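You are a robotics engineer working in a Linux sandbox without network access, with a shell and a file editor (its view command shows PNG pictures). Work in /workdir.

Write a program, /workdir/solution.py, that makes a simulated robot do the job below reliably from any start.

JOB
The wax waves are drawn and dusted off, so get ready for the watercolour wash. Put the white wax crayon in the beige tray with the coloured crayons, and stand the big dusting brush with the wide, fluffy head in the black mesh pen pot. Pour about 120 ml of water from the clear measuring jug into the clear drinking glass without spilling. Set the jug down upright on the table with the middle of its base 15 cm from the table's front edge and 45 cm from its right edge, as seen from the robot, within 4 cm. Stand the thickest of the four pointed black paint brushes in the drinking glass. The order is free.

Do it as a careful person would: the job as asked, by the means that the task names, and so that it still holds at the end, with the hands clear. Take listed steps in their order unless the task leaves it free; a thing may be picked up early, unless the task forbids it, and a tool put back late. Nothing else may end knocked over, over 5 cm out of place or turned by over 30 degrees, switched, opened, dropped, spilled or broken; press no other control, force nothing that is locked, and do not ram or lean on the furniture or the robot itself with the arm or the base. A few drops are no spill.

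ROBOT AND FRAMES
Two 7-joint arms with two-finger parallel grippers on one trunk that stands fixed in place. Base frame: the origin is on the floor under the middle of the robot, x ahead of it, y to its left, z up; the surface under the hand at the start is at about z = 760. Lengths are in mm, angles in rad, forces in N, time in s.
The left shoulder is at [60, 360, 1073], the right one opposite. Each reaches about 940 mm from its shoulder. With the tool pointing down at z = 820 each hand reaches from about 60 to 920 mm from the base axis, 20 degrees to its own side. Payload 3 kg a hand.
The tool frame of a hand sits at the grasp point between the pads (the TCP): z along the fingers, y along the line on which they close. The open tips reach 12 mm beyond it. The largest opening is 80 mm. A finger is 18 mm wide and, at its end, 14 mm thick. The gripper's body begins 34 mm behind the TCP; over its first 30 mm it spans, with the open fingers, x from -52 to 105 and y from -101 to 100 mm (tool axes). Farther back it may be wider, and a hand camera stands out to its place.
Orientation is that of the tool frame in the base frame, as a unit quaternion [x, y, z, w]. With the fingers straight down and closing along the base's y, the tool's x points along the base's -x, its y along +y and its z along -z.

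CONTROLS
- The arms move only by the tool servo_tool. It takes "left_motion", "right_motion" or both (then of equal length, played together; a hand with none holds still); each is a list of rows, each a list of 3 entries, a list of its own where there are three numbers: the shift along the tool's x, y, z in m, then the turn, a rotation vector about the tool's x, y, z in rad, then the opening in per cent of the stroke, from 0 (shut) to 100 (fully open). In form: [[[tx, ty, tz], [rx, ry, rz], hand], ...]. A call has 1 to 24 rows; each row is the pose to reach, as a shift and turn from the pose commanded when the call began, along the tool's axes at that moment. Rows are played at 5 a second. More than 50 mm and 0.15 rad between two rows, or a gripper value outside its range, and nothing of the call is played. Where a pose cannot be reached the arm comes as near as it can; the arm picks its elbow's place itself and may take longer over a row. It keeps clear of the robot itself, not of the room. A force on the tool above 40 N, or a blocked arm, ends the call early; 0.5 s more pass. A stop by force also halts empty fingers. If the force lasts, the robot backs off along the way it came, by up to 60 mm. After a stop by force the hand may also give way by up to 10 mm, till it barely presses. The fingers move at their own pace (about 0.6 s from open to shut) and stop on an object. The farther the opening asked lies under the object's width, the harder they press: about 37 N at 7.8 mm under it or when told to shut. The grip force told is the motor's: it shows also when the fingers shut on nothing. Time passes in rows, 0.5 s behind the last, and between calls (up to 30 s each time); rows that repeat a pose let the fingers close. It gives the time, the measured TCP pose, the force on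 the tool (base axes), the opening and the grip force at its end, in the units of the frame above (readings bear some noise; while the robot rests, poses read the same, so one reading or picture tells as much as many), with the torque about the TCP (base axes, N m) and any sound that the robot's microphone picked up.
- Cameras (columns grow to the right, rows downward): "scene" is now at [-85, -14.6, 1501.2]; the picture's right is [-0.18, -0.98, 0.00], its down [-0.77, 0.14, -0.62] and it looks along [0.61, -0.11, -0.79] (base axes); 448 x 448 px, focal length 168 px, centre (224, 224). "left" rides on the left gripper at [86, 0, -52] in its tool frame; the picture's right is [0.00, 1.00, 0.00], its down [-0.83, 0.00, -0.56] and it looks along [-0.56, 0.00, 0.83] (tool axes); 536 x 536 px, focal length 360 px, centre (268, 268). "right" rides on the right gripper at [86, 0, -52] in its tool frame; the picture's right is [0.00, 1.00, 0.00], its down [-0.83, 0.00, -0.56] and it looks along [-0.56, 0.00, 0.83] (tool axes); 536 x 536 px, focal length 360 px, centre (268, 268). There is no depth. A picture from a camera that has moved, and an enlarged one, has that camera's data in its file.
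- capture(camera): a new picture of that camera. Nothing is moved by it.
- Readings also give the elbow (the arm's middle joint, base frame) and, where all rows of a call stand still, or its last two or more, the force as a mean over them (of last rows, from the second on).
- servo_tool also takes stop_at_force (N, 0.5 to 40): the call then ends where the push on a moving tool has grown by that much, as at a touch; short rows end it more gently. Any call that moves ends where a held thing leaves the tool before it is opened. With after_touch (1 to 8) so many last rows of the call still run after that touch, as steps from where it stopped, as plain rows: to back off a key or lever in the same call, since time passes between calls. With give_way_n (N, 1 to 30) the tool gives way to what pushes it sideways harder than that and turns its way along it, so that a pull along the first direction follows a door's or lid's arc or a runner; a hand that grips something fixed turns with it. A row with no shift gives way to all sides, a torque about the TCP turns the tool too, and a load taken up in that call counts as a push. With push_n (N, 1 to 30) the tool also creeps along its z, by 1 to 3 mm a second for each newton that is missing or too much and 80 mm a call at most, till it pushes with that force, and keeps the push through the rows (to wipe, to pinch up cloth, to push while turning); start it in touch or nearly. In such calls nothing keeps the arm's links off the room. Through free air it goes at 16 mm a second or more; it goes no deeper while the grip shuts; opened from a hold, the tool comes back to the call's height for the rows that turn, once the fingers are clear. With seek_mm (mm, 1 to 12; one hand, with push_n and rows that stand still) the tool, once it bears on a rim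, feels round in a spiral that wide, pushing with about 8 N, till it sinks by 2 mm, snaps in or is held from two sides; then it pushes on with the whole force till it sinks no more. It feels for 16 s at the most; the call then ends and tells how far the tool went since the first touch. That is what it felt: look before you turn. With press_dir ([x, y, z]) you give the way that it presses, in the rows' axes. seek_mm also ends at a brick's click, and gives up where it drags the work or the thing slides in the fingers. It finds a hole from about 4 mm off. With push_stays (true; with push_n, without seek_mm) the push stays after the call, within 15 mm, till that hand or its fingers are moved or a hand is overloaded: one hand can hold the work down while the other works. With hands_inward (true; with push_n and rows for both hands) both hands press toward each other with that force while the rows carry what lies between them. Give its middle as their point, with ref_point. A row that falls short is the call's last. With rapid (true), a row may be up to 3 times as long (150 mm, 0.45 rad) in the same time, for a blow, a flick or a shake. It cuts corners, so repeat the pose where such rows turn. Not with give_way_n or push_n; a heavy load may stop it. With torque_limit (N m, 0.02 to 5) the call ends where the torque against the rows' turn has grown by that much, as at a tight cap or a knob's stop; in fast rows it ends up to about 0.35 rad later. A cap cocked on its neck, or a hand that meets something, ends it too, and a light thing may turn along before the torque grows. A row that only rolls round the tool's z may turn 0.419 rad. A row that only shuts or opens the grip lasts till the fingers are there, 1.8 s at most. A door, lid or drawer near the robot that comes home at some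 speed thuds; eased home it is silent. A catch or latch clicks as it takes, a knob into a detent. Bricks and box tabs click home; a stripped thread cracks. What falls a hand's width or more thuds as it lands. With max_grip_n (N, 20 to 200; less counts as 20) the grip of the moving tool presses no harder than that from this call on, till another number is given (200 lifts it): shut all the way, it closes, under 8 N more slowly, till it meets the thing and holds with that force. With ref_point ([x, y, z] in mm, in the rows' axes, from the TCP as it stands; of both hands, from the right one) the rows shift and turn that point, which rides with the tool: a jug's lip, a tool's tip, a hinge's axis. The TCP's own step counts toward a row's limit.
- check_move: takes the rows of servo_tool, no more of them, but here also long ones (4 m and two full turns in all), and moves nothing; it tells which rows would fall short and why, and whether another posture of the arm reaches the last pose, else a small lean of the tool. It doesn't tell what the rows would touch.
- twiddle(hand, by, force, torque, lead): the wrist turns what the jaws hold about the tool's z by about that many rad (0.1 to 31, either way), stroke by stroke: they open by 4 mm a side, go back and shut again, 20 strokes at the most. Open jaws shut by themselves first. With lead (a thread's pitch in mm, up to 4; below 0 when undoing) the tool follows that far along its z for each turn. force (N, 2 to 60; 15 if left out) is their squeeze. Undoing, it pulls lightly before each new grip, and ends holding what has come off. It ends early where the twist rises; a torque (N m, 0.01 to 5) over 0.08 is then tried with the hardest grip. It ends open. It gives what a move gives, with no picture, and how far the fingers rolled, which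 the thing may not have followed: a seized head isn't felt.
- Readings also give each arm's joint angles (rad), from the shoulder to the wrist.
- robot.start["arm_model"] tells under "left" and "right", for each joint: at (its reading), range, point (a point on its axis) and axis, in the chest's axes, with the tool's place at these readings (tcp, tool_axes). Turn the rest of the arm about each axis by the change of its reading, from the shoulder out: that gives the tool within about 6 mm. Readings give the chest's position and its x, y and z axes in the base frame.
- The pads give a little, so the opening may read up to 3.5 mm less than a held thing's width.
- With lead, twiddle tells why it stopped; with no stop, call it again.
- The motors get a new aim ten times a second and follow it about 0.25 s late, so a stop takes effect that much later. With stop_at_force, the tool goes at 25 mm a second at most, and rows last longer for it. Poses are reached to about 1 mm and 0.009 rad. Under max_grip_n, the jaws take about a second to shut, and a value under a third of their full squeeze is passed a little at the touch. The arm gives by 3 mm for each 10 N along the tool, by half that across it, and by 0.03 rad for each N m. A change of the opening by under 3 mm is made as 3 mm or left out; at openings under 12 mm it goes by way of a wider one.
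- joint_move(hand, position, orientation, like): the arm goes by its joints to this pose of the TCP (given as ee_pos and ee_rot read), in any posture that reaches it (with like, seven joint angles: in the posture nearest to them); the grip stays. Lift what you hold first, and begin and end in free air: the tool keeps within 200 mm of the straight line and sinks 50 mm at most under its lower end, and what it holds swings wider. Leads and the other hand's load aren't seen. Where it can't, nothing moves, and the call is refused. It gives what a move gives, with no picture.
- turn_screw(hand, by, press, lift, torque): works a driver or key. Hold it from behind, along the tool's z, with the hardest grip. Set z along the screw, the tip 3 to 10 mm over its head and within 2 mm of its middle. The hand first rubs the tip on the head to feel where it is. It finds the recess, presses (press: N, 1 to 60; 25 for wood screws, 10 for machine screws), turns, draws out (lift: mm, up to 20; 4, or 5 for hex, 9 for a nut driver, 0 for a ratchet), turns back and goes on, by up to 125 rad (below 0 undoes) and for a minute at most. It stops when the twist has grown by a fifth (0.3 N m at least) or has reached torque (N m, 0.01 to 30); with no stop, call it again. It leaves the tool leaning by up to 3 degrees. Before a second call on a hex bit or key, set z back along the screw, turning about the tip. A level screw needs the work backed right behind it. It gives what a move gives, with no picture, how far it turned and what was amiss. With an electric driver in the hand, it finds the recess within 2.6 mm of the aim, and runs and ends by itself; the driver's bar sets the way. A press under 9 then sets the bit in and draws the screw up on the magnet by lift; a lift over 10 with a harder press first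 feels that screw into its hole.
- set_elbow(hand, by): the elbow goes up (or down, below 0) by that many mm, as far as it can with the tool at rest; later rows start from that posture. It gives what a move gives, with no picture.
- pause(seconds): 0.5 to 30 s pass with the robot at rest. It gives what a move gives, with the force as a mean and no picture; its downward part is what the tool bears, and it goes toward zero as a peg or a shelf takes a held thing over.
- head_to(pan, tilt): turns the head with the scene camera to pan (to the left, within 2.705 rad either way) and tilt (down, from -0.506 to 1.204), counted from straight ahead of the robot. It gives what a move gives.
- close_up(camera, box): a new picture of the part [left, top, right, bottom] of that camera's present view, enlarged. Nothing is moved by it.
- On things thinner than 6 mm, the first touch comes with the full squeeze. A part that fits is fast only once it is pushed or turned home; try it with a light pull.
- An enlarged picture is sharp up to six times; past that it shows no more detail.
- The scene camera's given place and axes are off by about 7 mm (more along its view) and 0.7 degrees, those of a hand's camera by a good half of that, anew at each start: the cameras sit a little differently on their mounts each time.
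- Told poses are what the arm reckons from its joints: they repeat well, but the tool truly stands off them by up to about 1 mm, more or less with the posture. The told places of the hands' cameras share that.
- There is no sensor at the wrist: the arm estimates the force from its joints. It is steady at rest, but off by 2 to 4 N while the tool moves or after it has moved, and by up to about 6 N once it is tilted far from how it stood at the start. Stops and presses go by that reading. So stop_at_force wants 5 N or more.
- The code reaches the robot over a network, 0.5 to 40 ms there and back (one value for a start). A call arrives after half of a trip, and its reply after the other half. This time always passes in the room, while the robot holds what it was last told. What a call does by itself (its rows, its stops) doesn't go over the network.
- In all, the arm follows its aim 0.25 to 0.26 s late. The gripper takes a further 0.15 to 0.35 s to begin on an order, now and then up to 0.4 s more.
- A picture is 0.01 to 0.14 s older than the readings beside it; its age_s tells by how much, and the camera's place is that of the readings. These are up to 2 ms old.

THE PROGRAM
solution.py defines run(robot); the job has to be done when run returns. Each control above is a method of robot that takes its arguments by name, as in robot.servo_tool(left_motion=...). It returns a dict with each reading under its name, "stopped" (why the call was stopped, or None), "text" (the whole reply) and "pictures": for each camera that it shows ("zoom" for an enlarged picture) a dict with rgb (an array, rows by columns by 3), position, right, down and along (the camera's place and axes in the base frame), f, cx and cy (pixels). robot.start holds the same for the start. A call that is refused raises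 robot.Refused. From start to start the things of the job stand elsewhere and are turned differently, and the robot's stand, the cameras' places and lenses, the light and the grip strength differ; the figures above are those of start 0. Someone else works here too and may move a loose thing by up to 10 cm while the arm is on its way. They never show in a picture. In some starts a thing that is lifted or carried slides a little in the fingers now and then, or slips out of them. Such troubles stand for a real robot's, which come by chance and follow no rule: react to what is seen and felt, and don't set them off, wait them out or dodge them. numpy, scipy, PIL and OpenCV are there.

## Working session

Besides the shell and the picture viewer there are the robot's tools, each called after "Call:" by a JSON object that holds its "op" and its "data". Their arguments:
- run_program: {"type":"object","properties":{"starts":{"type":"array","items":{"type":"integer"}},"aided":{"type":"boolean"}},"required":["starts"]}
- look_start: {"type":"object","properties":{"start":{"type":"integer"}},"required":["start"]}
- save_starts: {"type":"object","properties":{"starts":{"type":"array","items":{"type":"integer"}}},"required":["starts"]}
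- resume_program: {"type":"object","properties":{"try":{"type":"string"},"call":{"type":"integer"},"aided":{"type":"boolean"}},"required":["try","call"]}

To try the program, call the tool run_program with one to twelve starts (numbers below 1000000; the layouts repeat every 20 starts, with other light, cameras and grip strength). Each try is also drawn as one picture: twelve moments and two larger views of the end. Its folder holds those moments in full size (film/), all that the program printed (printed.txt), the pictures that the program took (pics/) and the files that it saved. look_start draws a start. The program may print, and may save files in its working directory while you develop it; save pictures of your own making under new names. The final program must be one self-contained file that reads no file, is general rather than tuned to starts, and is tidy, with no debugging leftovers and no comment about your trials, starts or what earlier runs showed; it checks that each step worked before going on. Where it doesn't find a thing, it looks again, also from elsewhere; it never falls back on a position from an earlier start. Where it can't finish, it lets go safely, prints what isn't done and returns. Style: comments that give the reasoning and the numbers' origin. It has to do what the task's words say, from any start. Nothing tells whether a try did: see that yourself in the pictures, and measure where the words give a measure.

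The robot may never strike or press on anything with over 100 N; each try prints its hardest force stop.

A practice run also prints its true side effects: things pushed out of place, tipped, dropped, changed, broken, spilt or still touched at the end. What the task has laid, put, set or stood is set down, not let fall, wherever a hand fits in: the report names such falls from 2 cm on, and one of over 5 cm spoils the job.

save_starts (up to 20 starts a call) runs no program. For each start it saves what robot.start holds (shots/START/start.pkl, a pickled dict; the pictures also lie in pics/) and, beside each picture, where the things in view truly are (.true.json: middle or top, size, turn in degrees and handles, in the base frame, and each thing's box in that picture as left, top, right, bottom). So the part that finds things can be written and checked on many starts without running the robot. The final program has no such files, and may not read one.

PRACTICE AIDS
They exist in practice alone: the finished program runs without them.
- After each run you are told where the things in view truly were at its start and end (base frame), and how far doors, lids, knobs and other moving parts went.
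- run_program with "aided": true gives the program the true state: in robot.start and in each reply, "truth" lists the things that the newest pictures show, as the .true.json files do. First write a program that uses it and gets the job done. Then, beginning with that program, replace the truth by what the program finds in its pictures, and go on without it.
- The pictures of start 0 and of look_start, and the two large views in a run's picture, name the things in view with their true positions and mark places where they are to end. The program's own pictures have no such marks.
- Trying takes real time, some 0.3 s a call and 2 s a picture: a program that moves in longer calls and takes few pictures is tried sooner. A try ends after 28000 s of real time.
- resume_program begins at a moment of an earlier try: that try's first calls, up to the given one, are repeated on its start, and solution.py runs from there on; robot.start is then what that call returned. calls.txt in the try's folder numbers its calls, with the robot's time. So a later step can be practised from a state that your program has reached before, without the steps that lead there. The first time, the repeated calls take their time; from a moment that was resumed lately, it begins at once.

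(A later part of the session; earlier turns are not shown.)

```bash
cd /workdir; cat src/h_jobs.py
```

```text
# ------------------------------------------------------------------ carrying a thing somewhere

DRAW_BACK = frame(-55 * Z)  # takes the open fingers clear of what they held


@dataclass
class Grasp:
    tool: np.ndarray
    held: np.ndarray  # the thing's pose in the tool frame once the fingers are shut
    width: float      # of the thing, between the fingers
    opening: float    # of the fingers on the way down
    cost: float


class Job:
    """What all four jobs share: pick a thing up, line it up under the other hand's camera, set it down.

    A job gives its grasps(), and deliveries(hand, held) as costs and paths, each a few
    tool poses that begin in free air.
    """
    release_margin = 34.0    # how much wider than the thing the fingers open to let go
    slide_axis = X           # along which, in its own frame, the thing may slide in the fingers
    slides = range(-45, 46, 3)
    wobble = (0.7, 2, 0.7)   # degrees by which the pads let it sit otherwise, about the tool's axes
    overtravel = 2.0         # how far under its reckoned seat to feel for the real one
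    feel_under = 0.0         # how far under a low grasp to feel for the surface
    first_lift = 15.0        # no higher than needed to try the grip

    def __init__(self, bench, thing, home):
        self.bench, self.thing, self.home = bench, thing, home
        self.hands = (bench.left, bench.right)
        self.alarmed = False
        self.taken_at = self.taken_as = None  # the tool's pose, and the thing's in the tool, when the fingers shut

    def path_costs(self, hand, held, paths, but=()):
        """The arm has to reach along the paths, and hand and load have to fit there."""
        bench = self.bench
        return (bench.reach_cost(hand, np.concatenate([paths, paths[:, -1:] @ DRAW_BACK], 1))
                + bench.room_cost(paths, hand_balls(50), (self.thing, *but))
                + bench.room_cost(paths, balls_at(held, self.thing.balls), (self.thing, self.home))
                + np.where(lowest(balls_at(paths, PALM_BALLS)).min(1) < 22, np.inf, 0))

    # ---- picking up

    def approach(self, deliveries):
        """Hover over the best grasp from which the thing can be delivered; the hand and the grasp's index."""
        bench, grasps = self.bench, self.grasps()
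        tools, helds = np.array([grasp.tool for grasp in grasps]), np.array([grasp.held for grasp in grasps])
        paths = np.stack([raised(tools, HOVER), raised(tools, HOVER / 2), tools], 1)
        squared_up = gap(balls_at(tools @ helds, self.thing.balls), bench.obstacles([self.thing]))
        room = {opening: bench.room_cost(paths, hand_balls(opening, opening / 2, 6), [self.thing])  # as they shut, too
                for opening in {grasp.opening for grasp in grasps}}
        costs = ([grasp.cost + room[grasp.opening][index] for index, grasp in enumerate(grasps)]
                 + np.where(lowest(balls_at(tools, PALM_BALLS)) < 22, np.inf, 0)  # clears flat clutter
                 + np.where(squared_up < min(5, squared_up[0] - 1), np.inf, 0))
        for hand in self.hands:
            bench.park(hand.other)
            here, total, onward = costs + bench.reach_cost(hand, paths[:, ::2]), np.full(len(costs), np.inf), {}
            for index in np.argsort(here):
                key = helds[index].round(2).tobytes()
                if np.isinf(here[index]) or here[index] > total.min() + 1.5:  # a few runners-up are enough
                    break
                if key not in onward:
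                    onward[key] = deliveries(hand, helds[index])[0].min()
                total[index] = here[index] + onward[key]
            hand.set_opening(80)
            index = bench.go_to_best(hand, total, paths)
            if index is not None:
                return hand, index
        return None, None

    def look_before_grasp(self, hand):
        """See whether the thing, or a tall one by it, has been moved; returns those that are not to be seen."""
        bench, tip, missing = self.bench, place(hand.pose()), []
        tall = [thing for thing in (bench.glass, bench.pot, bench.jug) if thing in bench.known() and thing.distance(tip) < 250]
        if tall and bench.aim(hand.other, np.mean([place(thing.pose) for thing in tall], 0) + 60 * Z, (420, 500),
                              (50, 35, 65), also_see=[place(thing.pose) + 90 * Z for thing in tall]):
            view = hand.other.look()
            missing = [thing for thing in tall if not bench.spot(thing, [view])]
        view = hand.look()
        if self.thing in tall:  # its own camera sees too little of it for a search, but is the more exact
            seen = bench.confirm(self.thing, view, self.thing.parts)
        else:  # the far end of a brush may be out of the picture
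            seen = (bench.spot(self.thing, [view])
                    or bench.confirm(self.thing, view, in_sight(self.thing.parts, view, self.thing.pose)))
        return [thing for thing in missing if thing is not self.thing] + [self.thing] * (not seen)

    def pick_up(self, deliveries):
        """Returns the hand that holds the thing, or None if no grasp suits these deliveries."""
        sought = []
        for _ in range(6):
            hand, index = self.approach(deliveries)
            if hand is None:
                return None
            before = {thing: thing.pose for thing in self.bench.known()}
            missing = [thing for thing in self.look_before_grasp(hand) if thing not in sought]
            for thing in missing:
                self.bench.find(thing, needed=thing is self.thing)
                sought.append(thing)
            # Up to 8 mm is the error of the earlier look; after a larger shift another grasp may be better.
            if not missing and all(thing.shift(pose, thing.pose) < 8 for thing, pose in before.items()):
                self.take(hand, self.grasps()[index])
                return hand
        raise Trouble(f"the {self.thing.name} is not where it was seen")

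    def just_moved(self, hand):
        """A last look before the fingers shut."""
        return self.bench.has_moved(self.thing, hand.other.look())

    def take(self, hand, grasp):
        """Feel down to the grasp, shut the fingers, and check by their opening that they have the thing."""
        tool = grasp.tool

        def back_out(reason):
            hand.set_opening(grasp.opening)
            hand.move(raised(tool, HOVER), 12.0)
            raise Trouble(reason)

        hand.set_opening(grasp.opening)
        hand.move(raised(tool, HOVER))
        if hand.feel_toward(raised(tool, 8)) > 2:
            back_out(f"the hand met something on its way down to the {self.thing.name}")
        if hand.feel_toward(raised(tool, -self.feel_under if tip_height(tool) < 10 else 0), 1.5):
            hand.move(raised(hand.pose(), 1.0))  # the tips touched down; they must not drag as they shut
        self.alarmed = not self.alarmed and self.just_moved(hand)  # twice in a row, it would be the view's fault
        if self.alarmed:
            back_out(f"the {self.thing.name} has been moved")
        try:
            hand.set_opening(0)
        except Trouble as trouble:
            back_out(str(trouble))
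        if not 0.75 * grasp.width - 3.5 < hand.opening() < grasp.width + 4:  # the pads give by up to 3.5 mm
            back_out(f"the fingers did not get the {self.thing.name}")
        hand.load, hand.held, hand.width = self.thing, grasp.held, hand.opening()
        self.taken_at, self.taken_as, self.thing.fallen, self.thing.perch = hand.pose(), grasp.held, False, frame()
        hand.move(raised(hand.pose(), self.first_lift), 4.0)

    # ---- lining up and setting down

    def possible_holds(self, hand, held, turns, slides, depths=(0,)):
        """Poses of the load if it has turned or slid between the pads; and a weight for each."""
        options = np.array(list(itertools.product(turns, slides, depths)))
        poses = [frame(depth * Z) @ turn(angle * DEG * Y) @ held @ frame(slide * self.slide_axis)
                 for angle, slide, depth in options]
        return hand.pose() @ np.array(poses), 1 - 0.003 * np.abs(options).sum(1)

    def side_parts(self):
        """What shows of the thing from the side, where a steel ferrule mirrors the dark table."""
        return [part for part in self.thing.parts if part.kind != "white"]

    def measure_hold(self, hand, view, near=None):
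        """Fit how the load sits in the fingers; more quickly near a known hold. Tells whether the view shows it.

        No fit starts from the last one's result, or their errors would add up.
        """
        parts = in_sight(self.side_parts(), view, hand.pose() @ hand.held)
        if len(parts) < 2:
            return False
        if near is None:
            poses, weights = self.possible_holds(hand, self.taken_as, range(-30, 31), self.slides, (-6, 0, 6))
        else:
            poses, weights = self.possible_holds(hand, near, range(-12, 13, 2), range(-12, 13, 4))
        pose, match = best_fit(parts, [view], poses, 6 if near is None else 1,
                               (2, 1.5, 2), np.array(self.wobble) * DEG, hand.pose(), weights)
        if match < 0.8 * self.thing.least_score:  # the background is busier than the table
            return False
        hand.held = inverse(hand.pose()) @ pose
        return True

    def toward_watcher(self, hand):
        """The bearing from the thing's home at which the other hand is most at ease."""
        return azimuth(hand.other.arm.points[0] + 350 * X - place(self.home.pose))

    def watch(self, hand, path, shun):
        """Aim the other hand's camera from the side at where the load goes; the point and reach to enlarge."""
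        middle = carried(path[0] @ hand.held, self.thing.balls[:, :3]).mean(0)
        target = place(path[-1] @ hand.held) * [1, 1, 0] + Z * (TABLE + 130)  # half way up to the hand
        side = azimuth(path[0][:3, 1])
        aimed = self.bench.aim(hand.other, target, (430, 520, 620), (30, 42),
                               lambda bearing: 3 * np.sin(bearing - side) ** 4 + shun(bearing),
                               [middle - 30 * Z], path)
        return (target, 210) if aimed else None

    def line_up(self, hand, deliveries, watch, home):
        """Hover at the start of a delivery, and correct till the load and its home are seen to match it.

        Returns the delivery's index, its path, and what the other hand's camera is to enlarge.
        """
        bench, index, window, poor_bearings = self.bench, None, None, []
        for _ in range(7):
            (costs, paths), chosen = deliveries(hand, hand.held), index
            effort = [0.3 * apart(hand.pose(), path[0])[1] + (k != chosen) for k, path in enumerate(paths)]
            index = bench.go_to_best(hand, costs + effort, paths)
            window = window if index == chosen else None
            if index is None:
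                if not bench.park(hand.other):
                    raise Trouble(f"the arm finds no way to take the {self.thing.name} there")
                continue
            window = window or watch(hand, paths[index], lambda bearing: sum(
                4 * ramp(np.cos(bearing - poor), 0.7, 1) for poor in poor_bearings))
            if window is None:
                continue
            view, held, home_pose = hand.other.look(*window), hand.held, home and home.pose
            home_seen, hold_seen = home is None or bench.spot(home, [view]), self.measure_hold(hand, view)
            if not home_seen and poor_bearings:
                hand.move(raised(hand.pose(), 100))
                bench.look_for(home, hand.other)
            if not home_seen or not (hold_seen or poor_bearings):
                poor_bearings.append(azimuth(place(view.told) - window[0]))
                window = None
                continue
            home_shift = home.shift(home_pose, home.pose) if home else 0.0
            if home_shift < 8 and self.thing.shift(held, hand.held) < 12:  # small enough to correct unseen
                path = deliveries(hand, hand.held)[1][index]
                hand.move(path[0], 10.0)
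                return index, path, window
            window = window if home_shift < 25 else None
        raise Trouble(f"the {self.thing.name} could not be lined up")

    def set_down(self, hand, path, window=None):
        """Feel down along the path till the load bears on something, let go and draw the fingers back.

        Given a window, the other hand's camera makes sure that the load's home is still under it.
        """
        way_back = [path[0]]

        def back_out(reason):
            for pose in way_back[::-1]:
                hand.move(pose, 8.0)
            raise Trouble(reason)

        for pose in (*path[1:-1], raised(path[-1], 10)):
            if hand.feel_toward(pose) > 5:
                back_out(f"the {self.thing.name} met something on its way down")
            way_back.append(pose)
        tips_free = tip_height(path[-1]) - 4  # they would drag on the table, or the tray's floor, as they open
        hand.feel_toward(raised(path[-1], -min(self.overtravel, tips_free)), 1.5)
        if window and self.bench.has_moved(self.home, hand.other.look(*window)):
            back_out(f"the {self.home.name} has been moved")
        self.release(hand)

    def release(self, hand):
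        self.thing.pose, hand.load = hand.pose() @ hand.held, None
        hand.set_opening(min(80, hand.width + self.release_margin))
        hand.move(hand.pose() @ DRAW_BACK, 12.0)

    def site_costs(self, hand, poses):
        """Of resting places for the thing: on the bare table, with room to pick it up by the best grasp."""
        bench, thing = self.bench, self.thing
        footprints = carried(poses, thing.balls[::1 + len(thing.balls) // 40, :3])
        bare = np.array([bench.bare_share(points) for points in footprints])
        on_table = footprints[..., 0].min(1) > place(bench.corner)[0] + 15
        tools = [poses[:, None] @ inverse(grasp.held) for grasp in self.grasps() if grasp.cost == 0]
        again = np.min([bench.reach_cost(hand, tool) + bench.room_cost(tool, hand_balls(80), [thing]) for tool in tools], 0)
        return (bench.room_cost(poses[:, None], thing.balls, [thing], 60) + 2 * np.minimum(again, 10)
                + np.where(on_table & (bare > 0.7), 10 * (1 - bare), np.inf))

    def free_places(self, hand, held):
        """Deliveries to free places, the nearer the better."""
        now = hand.pose() @ held if hand.load else self.thing.pose
        front = place(self.bench.corner)[0]
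        poses = np.array([self.thing.resting(front + depth, now[1, 3] + aside, azimuth(now[:3, 0]) + yaw * DEG)
                          for depth in (70, 140, 210) for aside in range(-300, 301, 75) for yaw in range(0, 360, 60)])
        paths = np.stack([raised(poses, TRAVEL_HEIGHT), poses], 1) @ inverse(held)
        far = np.linalg.norm(place(poses) - place(now), axis=1) / 300
        return self.path_costs(hand, held, paths) + self.site_costs(hand, poses) + far, paths
< truncated lines 269-443 >
...er the brush leans in the cup, foot on its floor and shaft on its rim."""
        (floor, _), (rim, radius) = self.home.profile
        self.bench.spot(self.home, [view])
        parts = [part for part in self.thing.parts  # the cup veils the rest, and water displaces it
                 if abs(part.points[:, 0].mean() - self.foot) > rim]
        poses = np.array([self.standing(bearing * DEG, lean * DEG, radius - 8 - (rim - floor) * np.tan(lean * DEG), floor)
                          for bearing in range(0, 360, 3) for lean in range(18, 43, 2)])
        pose, match = best_fit(parts, [view], poses, 6, (1.5, 3, 3), (0, 2 * DEG, 2 * DEG))
        if match < self.least_standing:
            return False
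        self.thing.pose = pose
        return True

    def stands(self):
        """Look down at the cup for the brush, from three sides if need be."""
        bench, target = self.bench, place(self.home.pose) + 100 * Z
        bench.park(bench.right)
        behind = azimuth(target - place(self.thing.pose))  # from the side that it leans to, it would show end-on
        return any(bench.aim(bench.left, target, (380, 450), (60, 75, 45), lambda bearing: -3 * np.cos(bearing - side))
                   and self.seen_standing(bench.left.look(target, 180))
                   for side in behind + np.array([0, 100, -100]) * DEG)

    def run(self):
        if self.thing.fallen and self.thing.distance(place(self.home.pose)) < 60 and self.stands():
            return
        hand = self.holder()
        _, path, window = self.line_up(hand, self.deliveries, self.watch, self.home)
        self.set_down(hand, path, window)
        hand.move(raised(hand.pose(), 110))
        if not (self.seen_standing(hand.other.look(*window)) or self.stands()):
            self.thing.fallen = True
            raise Trouble(f"the {self.thing.name} did not stay in the {self.home.name}")


class DusterJob(BrushJob):
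    """Handle down, since the head is to stay dry and fluffy; held by the ferrule."""
    title = "stand the dusting brush in the pen pot"
    foot, stations, least_standing = -99.0, (38, 48, 14, -15, -45), 0.52
    best_pitch = 25.0  # then the hand points down at 43 degrees over the cup


class PaintBrushJob(BrushJob):
    """Bristles down, in the water; held by the handle, high enough to keep the fingers over the rim."""
    title = "stand the thick paint brush in the glass"
    foot, stations, least_standing = 113.0, (-20, -5, -35, -50, -65, 10, 40, 65), 0.72
    best_pitch = -25.0


# One finger inside the wall, one outside the handle: the jug cannot nod in this grip as it tilts.
# It is as deep as leaves 2 mm between the gripper's body and the rim.
HANDLE_GRIPS = np.array([frame([79, 0, 113]) @ turn(side * np.pi / 2 * Z) @ DOWN for side in (1, -1)])


class JugShift(Job):
    """Where no hand can get at its handle, the jug is first drawn along the table by its rim."""
    first_lift = 4.0  # with the leading edge of its base off the table, it cannot tip over that edge

    def __init__(self, jug_job):
        super().__init__(jug_job.bench, jug_job.thing, None)
        self.jug_job, self.hands = jug_job, jug_job.hands

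    def grasps(self):
        """Clear of the handle and the spout; a hand that leans along the rim reaches closer to its shoulder."""
        options = list(itertools.product((45, -45, 75, -75, 105, -105, 135, -135), (0, 25, -25), (90, -90)))
        grips = [turn(around * DEG * Z) @ frame([57, 0, 133]) @ turn(lean * DEG * X) @ turn(yaw * DEG * Z) @ DOWN
                 for around, lean, yaw in options]
        return [Grasp(self.thing.pose @ grip, inverse(grip), 3.0, 50.0, 10 * (1 + grip[2, 2])) for grip in grips]

    def deliveries(self, hand, held):
        """Straight toward the fingers, so that the jug trails, and far enough to free the handle."""
        way = unit(place(inverse(held)) * [1, 1, 0])
        poses = np.array([[self.thing.pose @ frame(way * length * share) for share in (0.3, 0.65, 1)]
                          for length in (50, 90, 130, 170)])
        paths = poses @ inverse(held)
        return self.path_costs(hand, held, paths) + self.jug_job.site_costs(hand, poses[:, -1]), paths

    def run(self):
        """Tells whether there was a way."""
        hand = self.pick_up(self.deliveries)
        if hand is None:
            return False
        costs, paths = self.deliveries(hand, hand.held)
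        hand.load, goal = None, paths[costs.argmin()][-1]  # the table still bears it
        try:
            hand.move(raised(goal, self.first_lift), 4.0)
            hand.move(goal, 1.0)
        finally:
            self.thing.pose = hand.pose() @ hand.held
            hand.set_opening(50)
            hand.move(raised(hand.pose(), HOVER), 12.0)
        return True


class JugJob(Job):
    """Pour, watching the level in the glass, and set the jug down at its place."""
    title = "pour the water and set the jug down at its place"
    release_margin, slide_axis, slides = 40.0, Z, range(-20, 5, 4)
    wobble, overtravel = (2, 2, 0.7), 6.0
    wanted = 120.0                      # ml
    goal = np.array([150.0, 450.0, 0])  # from the table's front right corner
    dry_tilt = 35.0                     # degrees; the jug would have to be two thirds full to run at this tilt
    empty_tilt = 82.0                   # degrees; its wall is then nearly level
    flow = 19.0                         # ml for each further degree, from the jug's shape

    def __init__(self, bench):
        super().__init__(bench, bench.jug, bench.glass)
        self.hands = (bench.right, bench.left)
        self.poured = 0.0

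    def grasps(self):
        return [Grasp(self.thing.pose @ grip, inverse(grip), 48.0, 80.0, 0.0) for grip in HANDLE_GRIPS]

    def side_parts(self):
        return [*self.thing.parts, ring(50.5, 0.5)]  # its base, which from above shows only through the water

    def bring_within_reach(self):
        return JugShift(self).run()

    def enough(self):
        return self.poured > self.wanted - 5  # half of what the smallest step adds

    def deliveries(self, hand, held):
        return self.places(hand, held) if self.enough() else self.pours(hand, held)

    def tilted(self, bearing, tilt):
        """The jug with its handle toward a bearing, tilted by so many degrees over the glass.

        The lip is 5 mm past the middle, since a dribble runs back under the spout, and as
        low as leaves 12 mm between the jug's wall and the glass's rim.
        """
        lip = place(self.home.pose) - 5 * heading(bearing) + Z * (92 + max(16, 45 / np.tan((tilt + 3) * DEG)))
        return frame(lip) @ turn(bearing * Z) @ turn(-tilt * DEG * Y) @ frame(-JUG_LIP)

    def pours(self, hand, held):
        poses = np.array([[raised(self.tilted(bearing, self.dry_tilt), 70),
                           *(self.tilted(bearing, tilt) for tilt in (self.dry_tilt, 50, 65, 78))]
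                          for bearing in BEARINGS])
        paths = poses @ inverse(held)
        in_the_way = ramp(np.cos(BEARINGS - self.toward_watcher(hand)), 0, 1)
        return self.path_costs(hand, held, paths) + 2 * in_the_way, paths

    def places(self, hand, held):
        """At the goal, with the handle any way; up to half the tolerance off it if something is too near."""
        offsets = np.vstack([np.zeros(3), 20 * heading(BEARINGS[::4])])
        spots = carried(self.bench.corner, self.goal + offsets)
        poses = np.array([self.thing.resting(*spot[:2], yaw) for spot in spots for yaw in BEARINGS[::2]])
        paths = np.stack([raised(poses, 100), poses], 1) @ inverse(held)
        return (self.path_costs(hand, held, paths) + self.bench.room_cost(poses[:, None], self.thing.balls, [self.thing])
                + np.repeat(np.linalg.norm(offsets, axis=1) / 6, len(BEARINGS[::2]))), paths

    def watch_glass(self, hand, path, shun):
        """From low down and beside the jug, with the bare dark table behind the glass to show the water."""
        base, handle = place(self.home.pose), azimuth((path[0] @ hand.held)[:3, 0])
        backdrop = np.array([[-x, y, 0] for x in range(60, 200, 20) for y in (-30, 0, 30)])

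        def dislike(bearing):
            from_handle = abs(nearest_turn(bearing - handle)) / DEG
            return (np.interp(from_handle, [45, 70, 100, 135, 180], [12, 1, 0, 0, 3]) + shun(bearing)
                    + 5 * (1 - self.bench.bare_share(carried(frame(base) @ turn(bearing * Z), backdrop))))

        aimed = self.bench.aim(hand.other, base + 110 * Z, (380, 320, 450), (22, 30), dislike, [base + 20 * Z], path)
        return (base + 150 * Z, 220) if aimed else None

    @staticmethod
    def tilt_in(hand):
        return np.arccos((hand.pose() @ hand.held)[2, 2]) / DEG

    def tilt_to(self, hand, bearing, goal, wait=0):
        """Turn the jug about its lip, 10 degrees a second at most, then hold it for some rows."""
        start = self.tilt_in(hand)
        poses = [self.tilted(bearing, tilt) @ inverse(hand.held)
                 for tilt in np.linspace(start, goal, 3 + int(abs(goal - start) / 2))[1:]]
        hand.follow(straight(hand.pose(), poses[0], 10.0, 0.04) + poses[1:] + poses[-1:] * wait)

    def measure_calm(self, hand, window, before):
        """The millilitres in the glass, from a sharp picture of the still water."""
        glass = self.home
        rough = changed_level(glass, before, hand.other.look(*window))
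        level = calm_level(glass, hand.other.look(place(glass.pose) + 46 * Z, 70), rough)
        return volume_at(glass, level)

    def fill(self, hand, bearing):
        """Tilt on in ever smaller steps; after each, see how the jug sits, where the glass is and what it holds."""
        glass, lined_up, before, running = self.home, hand.held, None, False
        window = place(glass.pose) + 120 * Z + 25 * heading(bearing), 155
        while not self.enough():
            early = self.tilt_in(hand) < 48  # it would have to be half full to run yet
            step = 5.0 if early else np.clip(0.7 * (self.wanted - self.poured) / self.flow, 0.5, 2.0)
            if self.tilt_in(hand) + step > self.empty_tilt:
                raise Trouble("the jug is empty")
            self.tilt_to(hand, bearing, self.tilt_in(hand) + step, 0 if early else 6)
            view = hand.other.look(*window)
            self.measure_hold(hand, view, lined_up)
            pose, match = settle(glass, [view], glass.pose)
            if match < 0.75 * glass.least_score or glass.shift(pose, glass.pose) > 8:
                raise Trouble("the glass is no longer under the jug")
            level = before and changed_level(glass, before, view)
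            if level is None and (before is None or early):
                before = view  # the latest dry one, since the jug's reflection in the glass changes as it comes down
            # Once it runs, each step adds two thirds of the reckoned flow at least, even if ripples hide that.
            self.poured = max(volume_at(glass, level), self.poured + running * 0.65 * self.flow * step)
            running = running or volume_at(glass, level) > 35
            if self.enough():  # stop the flow and let the water calm down, to be sure
                tilt = self.tilt_in(hand)
                self.tilt_to(hand, bearing, tilt - 6, 18)
                self.poured, running = self.measure_calm(hand, window, before), False
                if not self.enough():
                    self.tilt_to(hand, bearing, tilt)
        print(f"The glass holds about {self.poured:.0f} ml.")

    def pour(self, hand):
        bearing = BEARINGS[self.line_up(hand, self.pours, self.watch_glass, self.home)[0]]
        try:
            self.fill(hand, bearing)
        finally:
            if hand.load is not None:
                self.tilt_to(hand, bearing, self.dry_tilt, 5)
                hand.move(raised(hand.pose(), 70), 15.0)

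    def at_its_place(self):
        stands = place(inverse(self.bench.corner) @ self.thing.pose)
        print(f"The jug stands {stands[0]:.0f} mm from the front edge and {stands[1]:.0f} mm from the right one.")
        return np.linalg.norm(stands - self.goal) < 30  # of the 40 mm allowed, 10 are kept for the cameras' error

    def run(self):
        bench = self.bench
        if not self.enough():
            self.pour(self.holder())
        elif not self.in_hand():
            bench.find(self.thing)
            if self.at_its_place():
                return
        hand = self.holder()
        bench.park(hand.other)
        _, path, window = self.line_up(hand, self.places, self.watch, None)
        self.set_down(hand, path)
        hand.move(raised(hand.pose(), 80))
        if not bench.spot(self.thing, [hand.other.look(*window)]):
            bench.find(self.thing)
        if not self.at_its_place():
            raise Trouble("the jug stands off its place")


# ------------------------------------------------------------------ the whole job

def look_round(bench, surveys):
    """Find the table's corner and whatever has not been seen yet, looking again for what is missing."""
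    for _ in range(surveys):
        missing = [thing for thing in bench.things if thing.pose is None]
        if bench.corner is not None and not missing:
            return
        bench.survey()
        for thing in missing:
            bench.search_table(thing)


def attempt(robot, step, tries):
    """Run a step till it works; tells whether it did."""
    for _ in range(tries):
        try:
            step()
            return True
        except (Trouble, robot.Refused) as trouble:
            print(f"Trouble: {trouble}.")
            if isinstance(trouble, Lost):
                break
    return False


def carry_out(robot, job):
    """Do a job and leave the hands empty; tells whether it is done."""
    if any(pose is None for pose in (job.bench.corner, job.thing.pose, job.home.pose)):
        return False
    done = attempt(robot, job.run, 5)
    for way, tries in ((job.put_aside, 3), (job.let_go, 1)):
        attempt(robot, lambda: job.in_hand() and way(job.in_hand()), tries)
    return done


def run(robot):
    bench = Bench(robot)
    attempt(robot, lambda: look_round(bench, 3), 2)
    jug_job = JugJob(bench)
    # The dry things go first, so that little is carried past the full glass.
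    jobs = [CrayonJob(bench, bench.crayon, bench.tray), DusterJob(bench, bench.duster, bench.pot),
            jug_job, PaintBrushJob(bench, bench.brush, bench.glass)]
    # What fails at first may go once the rest is out of the way, and the jug has to be still at its place.
    again = [job for job in jobs if not carry_out(robot, job) or job is jug_job]
    attempt(robot, lambda: look_round(bench, 1), 1)
    undone = [job.title for job in again if not carry_out(robot, job)]
    for hand in (bench.left, bench.right):
        attempt(robot, lambda: bench.park(hand), 2)
    print("Not done: " + "; ".join(undone) + "." if undone else "All done.")
```

```bash
cd /workdir; sed -n 265,446p src/h_jobs.py
```

```text
                          for depth in (70, 140, 210) for aside in range(-300, 301, 75) for yaw in range(0, 360, 60)])
        paths = np.stack([raised(poses, TRAVEL_HEIGHT), poses], 1) @ inverse(held)
        far = np.linalg.norm(place(poses) - place(now), axis=1) / 300
        return self.path_costs(hand, held, paths) + self.site_costs(hand, poses) + far, paths

    def put_aside(self, hand):
        """Onto a free place, or else back where it was taken."""
        costs, paths = self.free_places(hand, hand.held)
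        index, way_back = self.bench.go_to_best(hand, costs, paths), [raised(self.taken_at, HOVER), self.taken_at]
        if index is None and not self.bench.try_go(hand, way_back[0]):
            raise Trouble(f"there is no free place for the {self.thing.name}")
        self.set_down(hand, way_back if index is None else paths[index])

    def let_go(self, hand):
        """The last resort: lower the load onto whatever is under it."""
        hand.feel_toward(self.thing.resting_under(hand.pose() @ hand.held) @ inverse(hand.held))
        self.thing.fallen = True
        self.release(hand)

    def in_hand(self):
        return next((hand for hand in self.hands if hand.load is self.thing), None)

    def bring_within_reach(self):
        """Move a hemmed-in thing to a freer place, by whatever grasp fits. Tells whether there was one."""
        hand = self.pick_up(self.free_places)
        if hand is not None:
            self.put_aside(hand)
        return hand is not None

    def find_fallen(self):
        self.bench.find(self.thing)

    def holder(self):
        """The hand that has the thing, which is picked up if need be."""
        if self.thing.fallen:
            self.find_fallen()
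        hand = self.in_hand() or self.pick_up(self.deliveries)
        if hand is None and self.bring_within_reach():
            hand = self.pick_up(self.deliveries)
        if hand is None:
            self.bench.find(self.thing)
            raise Trouble(f"no hand can get at the {self.thing.name}")
        return hand


class StickJob(Job):
    """Pinch a long thin thing off the table."""
    stations = ()     # places to grip along the stick, the best first
    best_pitch = 0.0  # degrees, of the hand along the stick
    surface = 0.0     # how far over the table it may lie
    # Degrees off square to the stick, the opening, and the side to which the fingers keep in a tight spot.
    ways_down = ((0, 50, 0), (-17, 50, 0), (17, 50, 0), (0, 28, 0), (0, 28, -1), (0, 28, 1))

    def grasps(self):
        """Pinches with the hand pitched along the stick; one set askew turns the stick as it shuts."""
        pose, found = self.thing.pose, []
        yaw = azimuth(pose[:3, 0])
        for station, pitch, flip in itertools.product(self.stations, (0, -15, 15, -25, 25, -35, 35, -45, 45), (0, np.pi)):
            point, lift = carried(pose, X[None] * station)[0], carried(self.thing.perch, X[None] * station)[0, 2]
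            square = frame(point) @ turn(yaw * Z) @ turn(pitch * DEG * Y) @ turn(flip * Z) @ DOWN
            tips_clear = self.surface + max(0, lift - 2) + 1.2  # a little more than the arm errs
            square = square @ frame(-Z * max(2, tips_clear - tip_height(square)) / np.cos(pitch * DEG))
            cost = abs(station - self.stations[0]) / 20 + abs(pitch - self.best_pitch) / 25
            radius = self.thing.radius(station)
            for skew, opening, side in self.ways_down:
                aside = side * (opening / 2 - radius - 3.5) * Y  # one finger passes 3.5 mm from the stick
                found.append(Grasp(frame(point) @ turn(skew * DEG * Z) @ frame(-point) @ square @ frame(aside),
                                   inverse(square) @ pose, 2 * radius, opening,
                                   cost + abs(skew) / 15 + (50 - opening) / 25 + 1.5 * abs(side)))
        return found

    def find_fallen(self):
        """It may have come to lie aslant on something else, which takes a view from either side to tell."""
        bench, thing = self.bench, self.thing
        bench.find(thing)
        middle, yaw = place(thing.pose), azimuth(thing.pose[:3, 0])
        hand = bench.hand_near(middle)
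        views = [hand.look(middle, 160) for side in (1, -1) if bench.aim(
            hand, middle, (320, 380, 460), (65, 78, 52), lambda bearing: 3 * side * np.sin(bearing - yaw))]
        if len(views) == 2 and apart(views[0].told, views[1].told)[0] > 120:
            fit_perch(thing, views)

    def just_moved(self, hand):
        """Moved lengthwise, a stick would still fill the fingers, and only a picture tells."""
        slides = np.arange(-110, 111, 2)
        scores = score(self.thing.parts, [hand.look()], np.array([self.thing.pose @ frame(s * X) for s in slides]), 1.5)
        return scores[np.abs(slides) < 15].max() < 0.85 * scores.max()


class CrayonJob(StickJob):
    """Lay the crayon flat in the tray, beside the coloured ones."""
    title = "put the white crayon in the tray"
    stations = (-2, -14, 10, -26, 22)
    ways_down = (*StickJob.ways_down, (-35, 50, 0), (35, 50, 0))
    surface, feel_under = 4.0, 11.0  # it lies on a mat with paper, or lower on the bare table
    release_margin = 12.0            # the fingers open inside the tray
    slides = np.linspace(-27, 27, 31)
    print_as_taken = None

    def watch(self, hand, path, shun):
        """The other hand's camera only has to see the tray."""
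        corners = carried(self.home.pose, np.array([[-50, 0, 10], [50, 0, 10]]))
        aimed = self.bench.aim(hand.other, place(self.home.pose), (430, 520, 620), (45, 32, 60), shun, corners, path)
        return (place(self.home.pose), 210) if aimed else None

    @staticmethod
    def wrapper_print(view, poses):
        """The print on the crayon's upper side, freed of light and shade, if it lay at each of these poses."""
        top = np.array([[x, y, 0] for y in np.linspace(-2.4, 2.4, 5) for x in range(-40, 32)])
        tones = np.log1p(sample(view.map("tone", 2), view.project(carried(poses, top) + 3.5 * Z)[0]))
        return unit(np.tanh(8 * (tones - cv2.blur(tones, (7, 1)))))

    def take(self, hand, grasp):
        super().take(hand, grasp)
        self.print_as_taken = self.wrapper_print(hand.look(), (hand.pose() @ hand.held)[None])[0]

    def measure_hold(self, hand, view, near=None):
        """The hand hides the crayon from the side, but its own camera sees whether the wrapper's print has moved."""
        poses, weights = self.possible_holds(hand, self.taken_as, range(-30, 31), self.slides)
        alike = self.wrapper_print(hand.look(), poses) @ self.print_as_taken * weights
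        if alike.max() > 0.45:
            hand.held = inverse(hand.pose()) @ poses[alike.argmax()]
        return True  # another look would show the same, and the tray has 13 mm to spare

    def deliveries(self, hand, held):
        """Across the tray's empty half (83 x 97 mm), slantwise so that the 88 mm crayon has room."""
        slants = [sign * slant for slant in (52, 128, 35, 145, 68, 112) for sign in (1, -1)]
        poses = np.array([self.home.pose @ frame([29, 0, 6.2]) @ turn(slant * DEG * Z) for slant in slants])
        paths = np.stack([raised(poses, HOVER), raised(poses, 30), poses], 1) @ inverse(held)
        return self.path_costs(hand, held, paths, [self.home]) + np.repeat([0, 1, 1], 4), paths

    def in_tray(self):
        ends = carried(inverse(self.home.pose) @ self.thing.pose, np.outer([-42, 42], X))
        return (np.abs(ends) < [73, 50, 20]).all()

    def run(self):
        bench = self.bench
        if self.thing.fallen and self.in_tray():
            self.find_fallen()
            if self.in_tray() and self.pick_up(self.deliveries) is None:  # it lies where no finger fits
                return
        hand = self.holder()
        _, path, window = self.line_up(hand, self.deliveries, self.watch, self.home)
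        self.set_down(hand, path, window)
        hand.set_opening(80)
        hand.move(raised(hand.pose(), 70))
        view = hand.look()
        bench.spot(self.home, [view, hand.other.look(*window)])
        if not bench.spot(self.thing, [view]):
            bench.find(self.thing)
        if not self.in_tray():
            raise Trouble("the crayon does not lie inside the tray")


class BrushJob(StickJob):
    """Stand a brush in a cup, leaning away from the hand, so that it tips only a little onto the rim."""
    lean = 22 * DEG       # at rest on the rim it leans by about 35 degrees
    foot = 0.0            # the end that goes down, along the brush
    least_standing = 0.0  # a match under this is not the brush in its cup

    def standing(self, bearing, lean, offset, height):
        """The brush leaning toward a bearing, its foot that far along the bearing from the cup's middle."""
        return (frame(place(self.home.pose) + heading(bearing) * offset + Z * height) @ turn(bearing * Z)
                @ turn((lean - np.pi / 2) * Y) @ turn(np.pi * (self.foot > 0) * Z) @ frame(-self.foot * X))

    def deliveries(self, hand, held):
        (floor, _), (rim, _) = self.home.profile
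        seat = 16 - (rim - floor) * np.tan(self.lean)  # leaves over 10 mm both at the foot and at the rim
        poses = np.array([[self.standing(bearing, self.lean, offset, height)
                           for offset, height in ((0, rim + 35), (0, rim - 8), (seat, floor))] for bearing in BEARINGS])
        paths = poses @ inverse(held)
        costs = self.path_costs(hand, held, paths) + 1.5 * np.cos(BEARINGS - self.toward_watcher(hand)) ** 2
        for later in {self.bench.brush, self.bench.glass} & set(self.bench.known([self.thing, self.home])):
            way = place(later.pose) - place(self.home.pose)  # do not lean over where a hand has yet to work
            costs += 5 * ramp(np.cos(BEARINGS - azimuth(way)), -0.1, 1) * ramp(np.linalg.norm(way), 420, 200)
        return costs, paths

    def seen_standing(self, view):
        """Whether the brush leans in the cup, foot on its floor and shaft on its rim."""
        (floor, _), (rim, radius) = self.home.profile
        self.bench.spot(self.home, [view])
        parts = [part for part in self.thing.parts  # the cup veils the rest, and water displaces it
```

```bash
cd /workdir; cat src/g_bench.py; sed -n 140,152p src/b_vision.py; cat dev/ed.py
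```

```text
# ------------------------------------------------------------------ moving and looking about

TRAVEL_HEIGHT = 115.0  # hands and loads cross the table above the glass and the pot, wherever they are
HOVER = 80.0           # the height of the last look before a hand goes down
BEARINGS = np.arange(0, 360, 15) * DEG
WITHIN_REACH = (200, -650), (960, 620)  # the least and the most x and y at which things are searched for

# Places of the hand cameras that cover the table's reachable part, each turned another
# way so that the errors of their mounts show: hand, camera position, bearing, elevation.
SURVEY = [("left", (470, 330, 1220), 180, 90), ("right", (470, -130, 1220), 180, 90),
          ("right", (450, -350, 1220), 140, 90), ("right", (435, -355, 1150), 100, 56),
          ("left", (490, 80, 1220), 215, 90), ("left", (470, 315, 1150), 90, 56),
          ("left", (560, 130, 1130), 180, 62)]


class Bench:
    """The robot, what it knows of the table, and the ways to move over it and look at it."""

    def __init__(self, robot):
        self.robot = robot
        readings = dict(robot.start)
        self.left, self.right = Hand(robot, "left", readings), Hand(robot, "right", readings)
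        self.left.other, self.right.other = self.right, self.left
        # In the order of the search: what is hardest to mistake claims its place first.
        self.things = [make_tray(), make_pot(), make_jug(), make_glass(),
                       make_duster(), make_paint_brush(), make_crayon()]
        self.tray, self.pot, self.jug, self.glass, self.duster, self.brush, self.crayon = self.things
        self.corner = None
        self.overview = []

    def known(self, but=()):
        """The things that have been seen and are not in a hand."""
        return [thing for thing in self.things
                if thing.pose is not None and thing not in (*but, self.left.load, self.right.load)]

    def obstacles(self, but=()):
        head_post = balls_along([-110, 0, TABLE], [-110, 0, 1500], 90)
        return np.vstack([head_post] + [balls_at(thing.pose, thing.balls) for thing in self.known(but)])

    # ---- moving

    def reach_cost(self, hand, paths):
        """For paths of a few tool poses each: a cost that grows near the arm's limits, infinite past them."""
        paths = np.asarray(paths)
        joints, margin = hand.arm.solve(paths.reshape(-1, 4, 4))
        palm = balls_at(paths.reshape(-1, 4, 4), PALM_BALLS)
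        room = np.minimum(gap(np.concatenate([hand.arm.forearm_balls(joints), palm], 1), hand.other.body()),
                          gap(palm, hand.arm.pedestal))
        margin, room = (values.reshape(len(paths), -1).min(1) for values in (margin, room))
        last_joint = joints[:, 6].reshape(len(paths), -1)
        wraps = np.abs(np.diff(last_joint, axis=1)).max(1, initial=0) > 2.5  # it would have to pass its stop
        cost = 4 * ramp(margin, 0.5, 0) ** 2 + 2 * ramp(room, 90, 25)
        return np.where((margin < 0.04) | (room < 25) | wraps, np.inf, cost)

    def room_cost(self, paths, balls, but=(), wanted=25.0):
        """The same for the room between the things on the table and balls that ride on the paths."""
        room = gap(balls_at(np.asarray(paths), balls), self.obstacles(but)).min(1)
        return np.where(room < 3, np.inf, 5 * ramp(room, wanted, 0) ** 2)

    def route(self, hand, goal, height):
        """Rows up to a height, across and down; and the poses of the way across."""
        start, shape, arm = hand.pose(), hand.shape(), hand.arm
        (swing_a, yaw_a), (swing_b, yaw_b) = swing_and_yaw(start), swing_and_yaw(goal)
        last_joint_turn = arm.solve(goal[None])[0][0, 6] - hand.joints()[6]  # it cannot go all round
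        yaw_b = nearest_turn(yaw_b, yaw_a + arm.bearing(goal) - arm.bearing(start) + arm.side * last_joint_turn)
        pivot = np.zeros(3) if hand.load is None else place(hand.held)  # a load turns on the spot
        a, b = (place(raised(pose, max(0, height - lowest(balls_at(pose, shape)))) @ frame(pivot))
                for pose in (start, goal))
        # A row may be 50 mm and 0.15 rad. A load goes slowly enough for water not to slosh.
        climb, step, spin = (36.0, 36.0, 0.12) if hand.load is None else (9.0, 20.0, 0.08)
        count = max(np.linalg.norm(b - a) / step, (np.linalg.norm(swing_b - swing_a) + abs(yaw_b - yaw_a)) / spin)
        over = [frame(a + (b - a) * share) @ turn(swing_a + (swing_b - swing_a) * share)
                @ turn((yaw_a + (yaw_b - yaw_a) * share) * Z) @ DOWN @ frame(-pivot)
                for share in (0, *eased(count))]
        over = [raised(pose, max(0, height - lowest(balls_at(pose, shape)))) for pose in over]
        return straight(start, over[0], climb) + over[1:] + straight(over[-1], goal, climb), np.array(over)

    def try_go(self, hand, goal, then=()):
        """Travel to a pose if there is a clear way, and the arm can go on from there. Tells whether it did."""
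        distance, angle = apart(hand.pose(), goal)
        hop = distance < 40 and angle < 15 * DEG  # a small correction needs no climb
        for height in [0.0] * bool(hop) + [TRAVEL_HEIGHT + more for more in (0, 55, 110, 190)]:
            rows, over = self.route(hand, goal, height)
            whole_way = balls_at(np.array(rows), hand.shape())
            to_things, to_arm = gap(whole_way, self.obstacles()), gap(whole_way, hand.other.body())
            # Wide clearance across; up and down it may be tight, but hardly tighter than where the hand is now.
            if (gap(balls_at(over, hand.shape()), self.obstacles()).min() > (20 if height else 5)
                    and to_things.min() > min(3, to_things[0] - 6) and to_arm.min() > min(20, to_arm[0] - 2)
                    and hand.can_follow(rows, then)):
                hand.follow(rows)
                return True
        return False

    def go_to_best(self, hand, costs, paths):
        """Go to the start of the cheapest path that the arm can follow; its index, or None."""
        for index in np.argsort(costs)[:8]:
            if np.isfinite(costs[index]) and self.try_go(hand, paths[index][0], paths[index][1:]):
                return index
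        return None

    def park(self, hand):
        """Go high up on its own side, elbow straight up as the planning takes it to be. Tells whether it moved."""
        home = frame([400, 560 * SIDE[hand.name], 1150]) @ turn(np.pi * Z) @ DOWN
        away = apart(hand.pose(), home)[0] > 20
        if away and not self.try_go(hand, home):
            hand.move(raised(hand.pose(), max(0, 270 - lowest(balls_at(hand.pose(), hand.shape())))))
        posture = hand.arm.solve(home[None])[0][0]
        if np.abs(hand.joints() - posture).max() > 0.4:
            hand.readings.update(self.robot.joint_move(
                hand=hand.name, position=place(home).tolist(),
                orientation=Rotation.from_matrix(home[:3, :3]).as_quat().tolist(), like=posture.tolist()))
        return away

    def aim(self, hand, target, distances, elevations, dislike=lambda bearing: 0.0, also_see=(), keep_from=()):
        """Point a hand's camera at a target, from the first distance and elevation if it can.

        It keeps a free line of sight to the target and the points also_see, and stays away
        from where the other hand will be at the poses keep_from. Tells whether it got there.
        """
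        options = list(itertools.product(distances, BEARINGS, np.array(elevations) * DEG))
        poses = np.array([looking_at(target, *option) for option in options])
        other = hand.other
        later = np.array([other.pose(), *keep_from])
        limbs = np.vstack([other.body(), *other.arm.forearm_balls(other.arm.solve(later)[0]), *balls_at(later, PALM_BALLS)])
        balls = balls_at(poses, hand.shape())
        own = np.concatenate([balls, hand.arm.forearm_balls(hand.arm.solve(poses)[0])], 1)
        room = gap(own, np.vstack([limbs, *balls_at(later, other.shape()), self.obstacles()]))
        no_screen = [thing for thing in self.known() if thing.height() < 60 or thing.distance(target) < 60]
        screens = np.vstack([limbs, hand.arm.pedestal, self.obstacles(no_screen)])
        hidden = 0
        for point in (target, *also_see):
            sight = np.linspace(place(poses @ CAMERA), point, 24, axis=1)
            hidden = hidden + ramp(gap(np.pad(sight, ((0, 0), (0, 0), (0, 1))), screens), 30, -25)
        costs = (self.reach_cost(hand, poses[:, None]) + 4 * hidden + 3 * ramp(room, 90, 35)
                 + np.where((room < 35) | (lowest(balls) < TRAVEL_HEIGHT), np.inf, 0)
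                 + [dislike(bearing) + abs(distance - distances[0]) / 120 + abs(elevation / DEG - elevations[0]) / 15
                    + 0.15 * apart(hand.pose(), pose)[1] for (distance, bearing, elevation), pose in zip(options, poses)])
        hand.set_opening(80)  # open fingers hide least
        return self.go_to_best(hand, costs, poses[:, None]) is not None

    # ---- looking

    def survey(self):
        """Look over the whole table. Each later survey looks from a little elsewhere."""
        hands, views, offset = {"left": self.left, "right": self.right}, [], 0
        if self.overview:
            offset = np.random.default_rng().uniform(-30, 30, 3)
            for hand in hands.values():
                self.park(hand)
        for name, position, bearing, elevation in SURVEY:
            hands[name].set_opening(80)
            if self.try_go(hands[name], looking_at(np.array(position) + offset, 0, bearing * DEG, elevation * DEG)):
                views.append(hands[name].look())
        if len(views) < 3:
            raise Trouble("the cameras could not be brought over the table")
        self.overview = views
        if self.corner is None:
            calibrate([self.left.mount, self.right.mount], views, find_corner(views)[0])
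            corner, match = find_corner(views)
            self.corner = corner if match > 0.5 else None

    def search_table(self, thing):
        """Find a thing in the last survey; a doubtful match gets a closer look."""
        low, last_seen = WITHIN_REACH[0] if self.corner is None else place(self.corner)[:2], thing.pose
        thing.pose, match = search(thing, self.overview, low, WITHIN_REACH[1], self.neighbours(thing))
        if match >= thing.least_score or self.look_for(thing):
            return True
        thing.pose = last_seen
        return False

    def neighbours(self, thing):
        """The things in whose place this one cannot be."""
        homes = {self.crayon: self.tray, self.duster: self.pot, self.brush: self.glass}
        return [other for other in self.known([thing, homes.get(thing)])
                if homes.get(other) is not thing and not (thing.fallen or other.fallen)]

    def spot(self, thing, views):
        """Find a thing again where it was, or as far away as it may have got."""
        same, same_match = settle(thing, views, thing.pose)
        around, leeway = place(thing.pose)[:2], thing.leeway()
        best, best_match = search(thing, views, around - leeway, around + leeway, self.neighbours(thing))
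        # The farther it would have been moved, the more clearly the new place has to win.
        if best_match >= thing.least_score and best_match > same_match * (1.03 + thing.distance(place(best)) / 800):
            thing.pose = best
        elif same_match >= thing.least_score:
            thing.pose = same
        else:
            return False
        return True

    def has_moved(self, thing, view):
        before = place(thing.pose)
        return self.spot(thing, [view]) and thing.distance(before) > 14  # more than a view from the side errs

    @staticmethod
    def confirm(thing, view, parts):
        """Whether these parts of a thing still show at its place, which is then refined."""
        if len(parts) < 4:  # a bare handle looks the same all along
            return False
        pose, match = settle(replace(thing, parts=parts), [view], thing.pose)
        if match >= thing.least_score:
            thing.pose = pose
        return match >= thing.least_score

    def hand_near(self, point):
        """The hand on that side of the table, with the other one out of its way."""
        hand = self.left if point[1] > -20 else self.right
        self.park(hand.other)
        return hand

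    def look_for(self, thing, hand=None):
        """Look down at a thing's last place; if that shows nothing, look from one side, then from another."""
        target, views = place(thing.pose) * [1, 1, 0] + Z * (TABLE + 40), []
        hand = hand or self.hand_near(target)
        for distances, elevations in (((320, 380, 460), (85, 70, 55, 42)), ((320, 380, 460), (55, 42)),
                                      ((460, 380), (70, 55))):
            earlier = np.array([azimuth(place(view.told) - target) for view in views])
            if self.aim(hand, target, distances, elevations, lambda bearing: np.cos(bearing - earlier).sum()):
                views.append(hand.look(target, thing.leeway() + 70))
                if self.spot(thing, views[-1:]) or (len(views) > 1 and self.spot(thing, views)):
                    return True
        return False

    def find(self, thing, needed=True):
        """Find a thing with empty hands: near its last place, or else anywhere on the table."""
        if not self.look_for(thing):
            self.survey()
            if not self.search_table(thing) and needed:
                raise Lost(f"the {thing.name} is nowhere to be seen")

    def bare_share(self, points):
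        """How much of these places on the table the last survey shows to be bare."""
        on_table = points * [1, 1, 0] + Z * TABLE
        return float(part_score(Part("bare", on_table), self.overview, np.eye(4)[None], 2.0)[0])
                 int(axis.argmax()), weight) for side in (1, -1)]


def patch(kind, xs, ys=(0,), height=0.0, weight=1.0):
    return Part(kind, np.array([[x, y, height] for x in xs for y in ys], float), weight=weight)


def contrast(light, dark, ys, height):
    """So many places along a stick are at least a third lighter than as many others."""
    return replace(patch("relief", (*light, *dark), ys, height), cover=0.15, signs=np.repeat([1, -1], len(dark) * len(ys)))


def response(view, kind, points, tangents, sigma):
def sub(f,a,b):
    p='/workdir/src/'+f; s=open(p).read(); assert s.count(a)==1,(f,s.count(a),a[:70]); open(p,'w').write(s.replace(a,b))
def between(f,a,b,new):
    p='/workdir/src/'+f; s=open(p).read(); assert s.count(a)==1,(f,s.count(a),a[:70]); i=s.index(a); j=s.index(b,i+1) if b else len(s); open(p,'w').write(s[:i]+new+s[j:])
```

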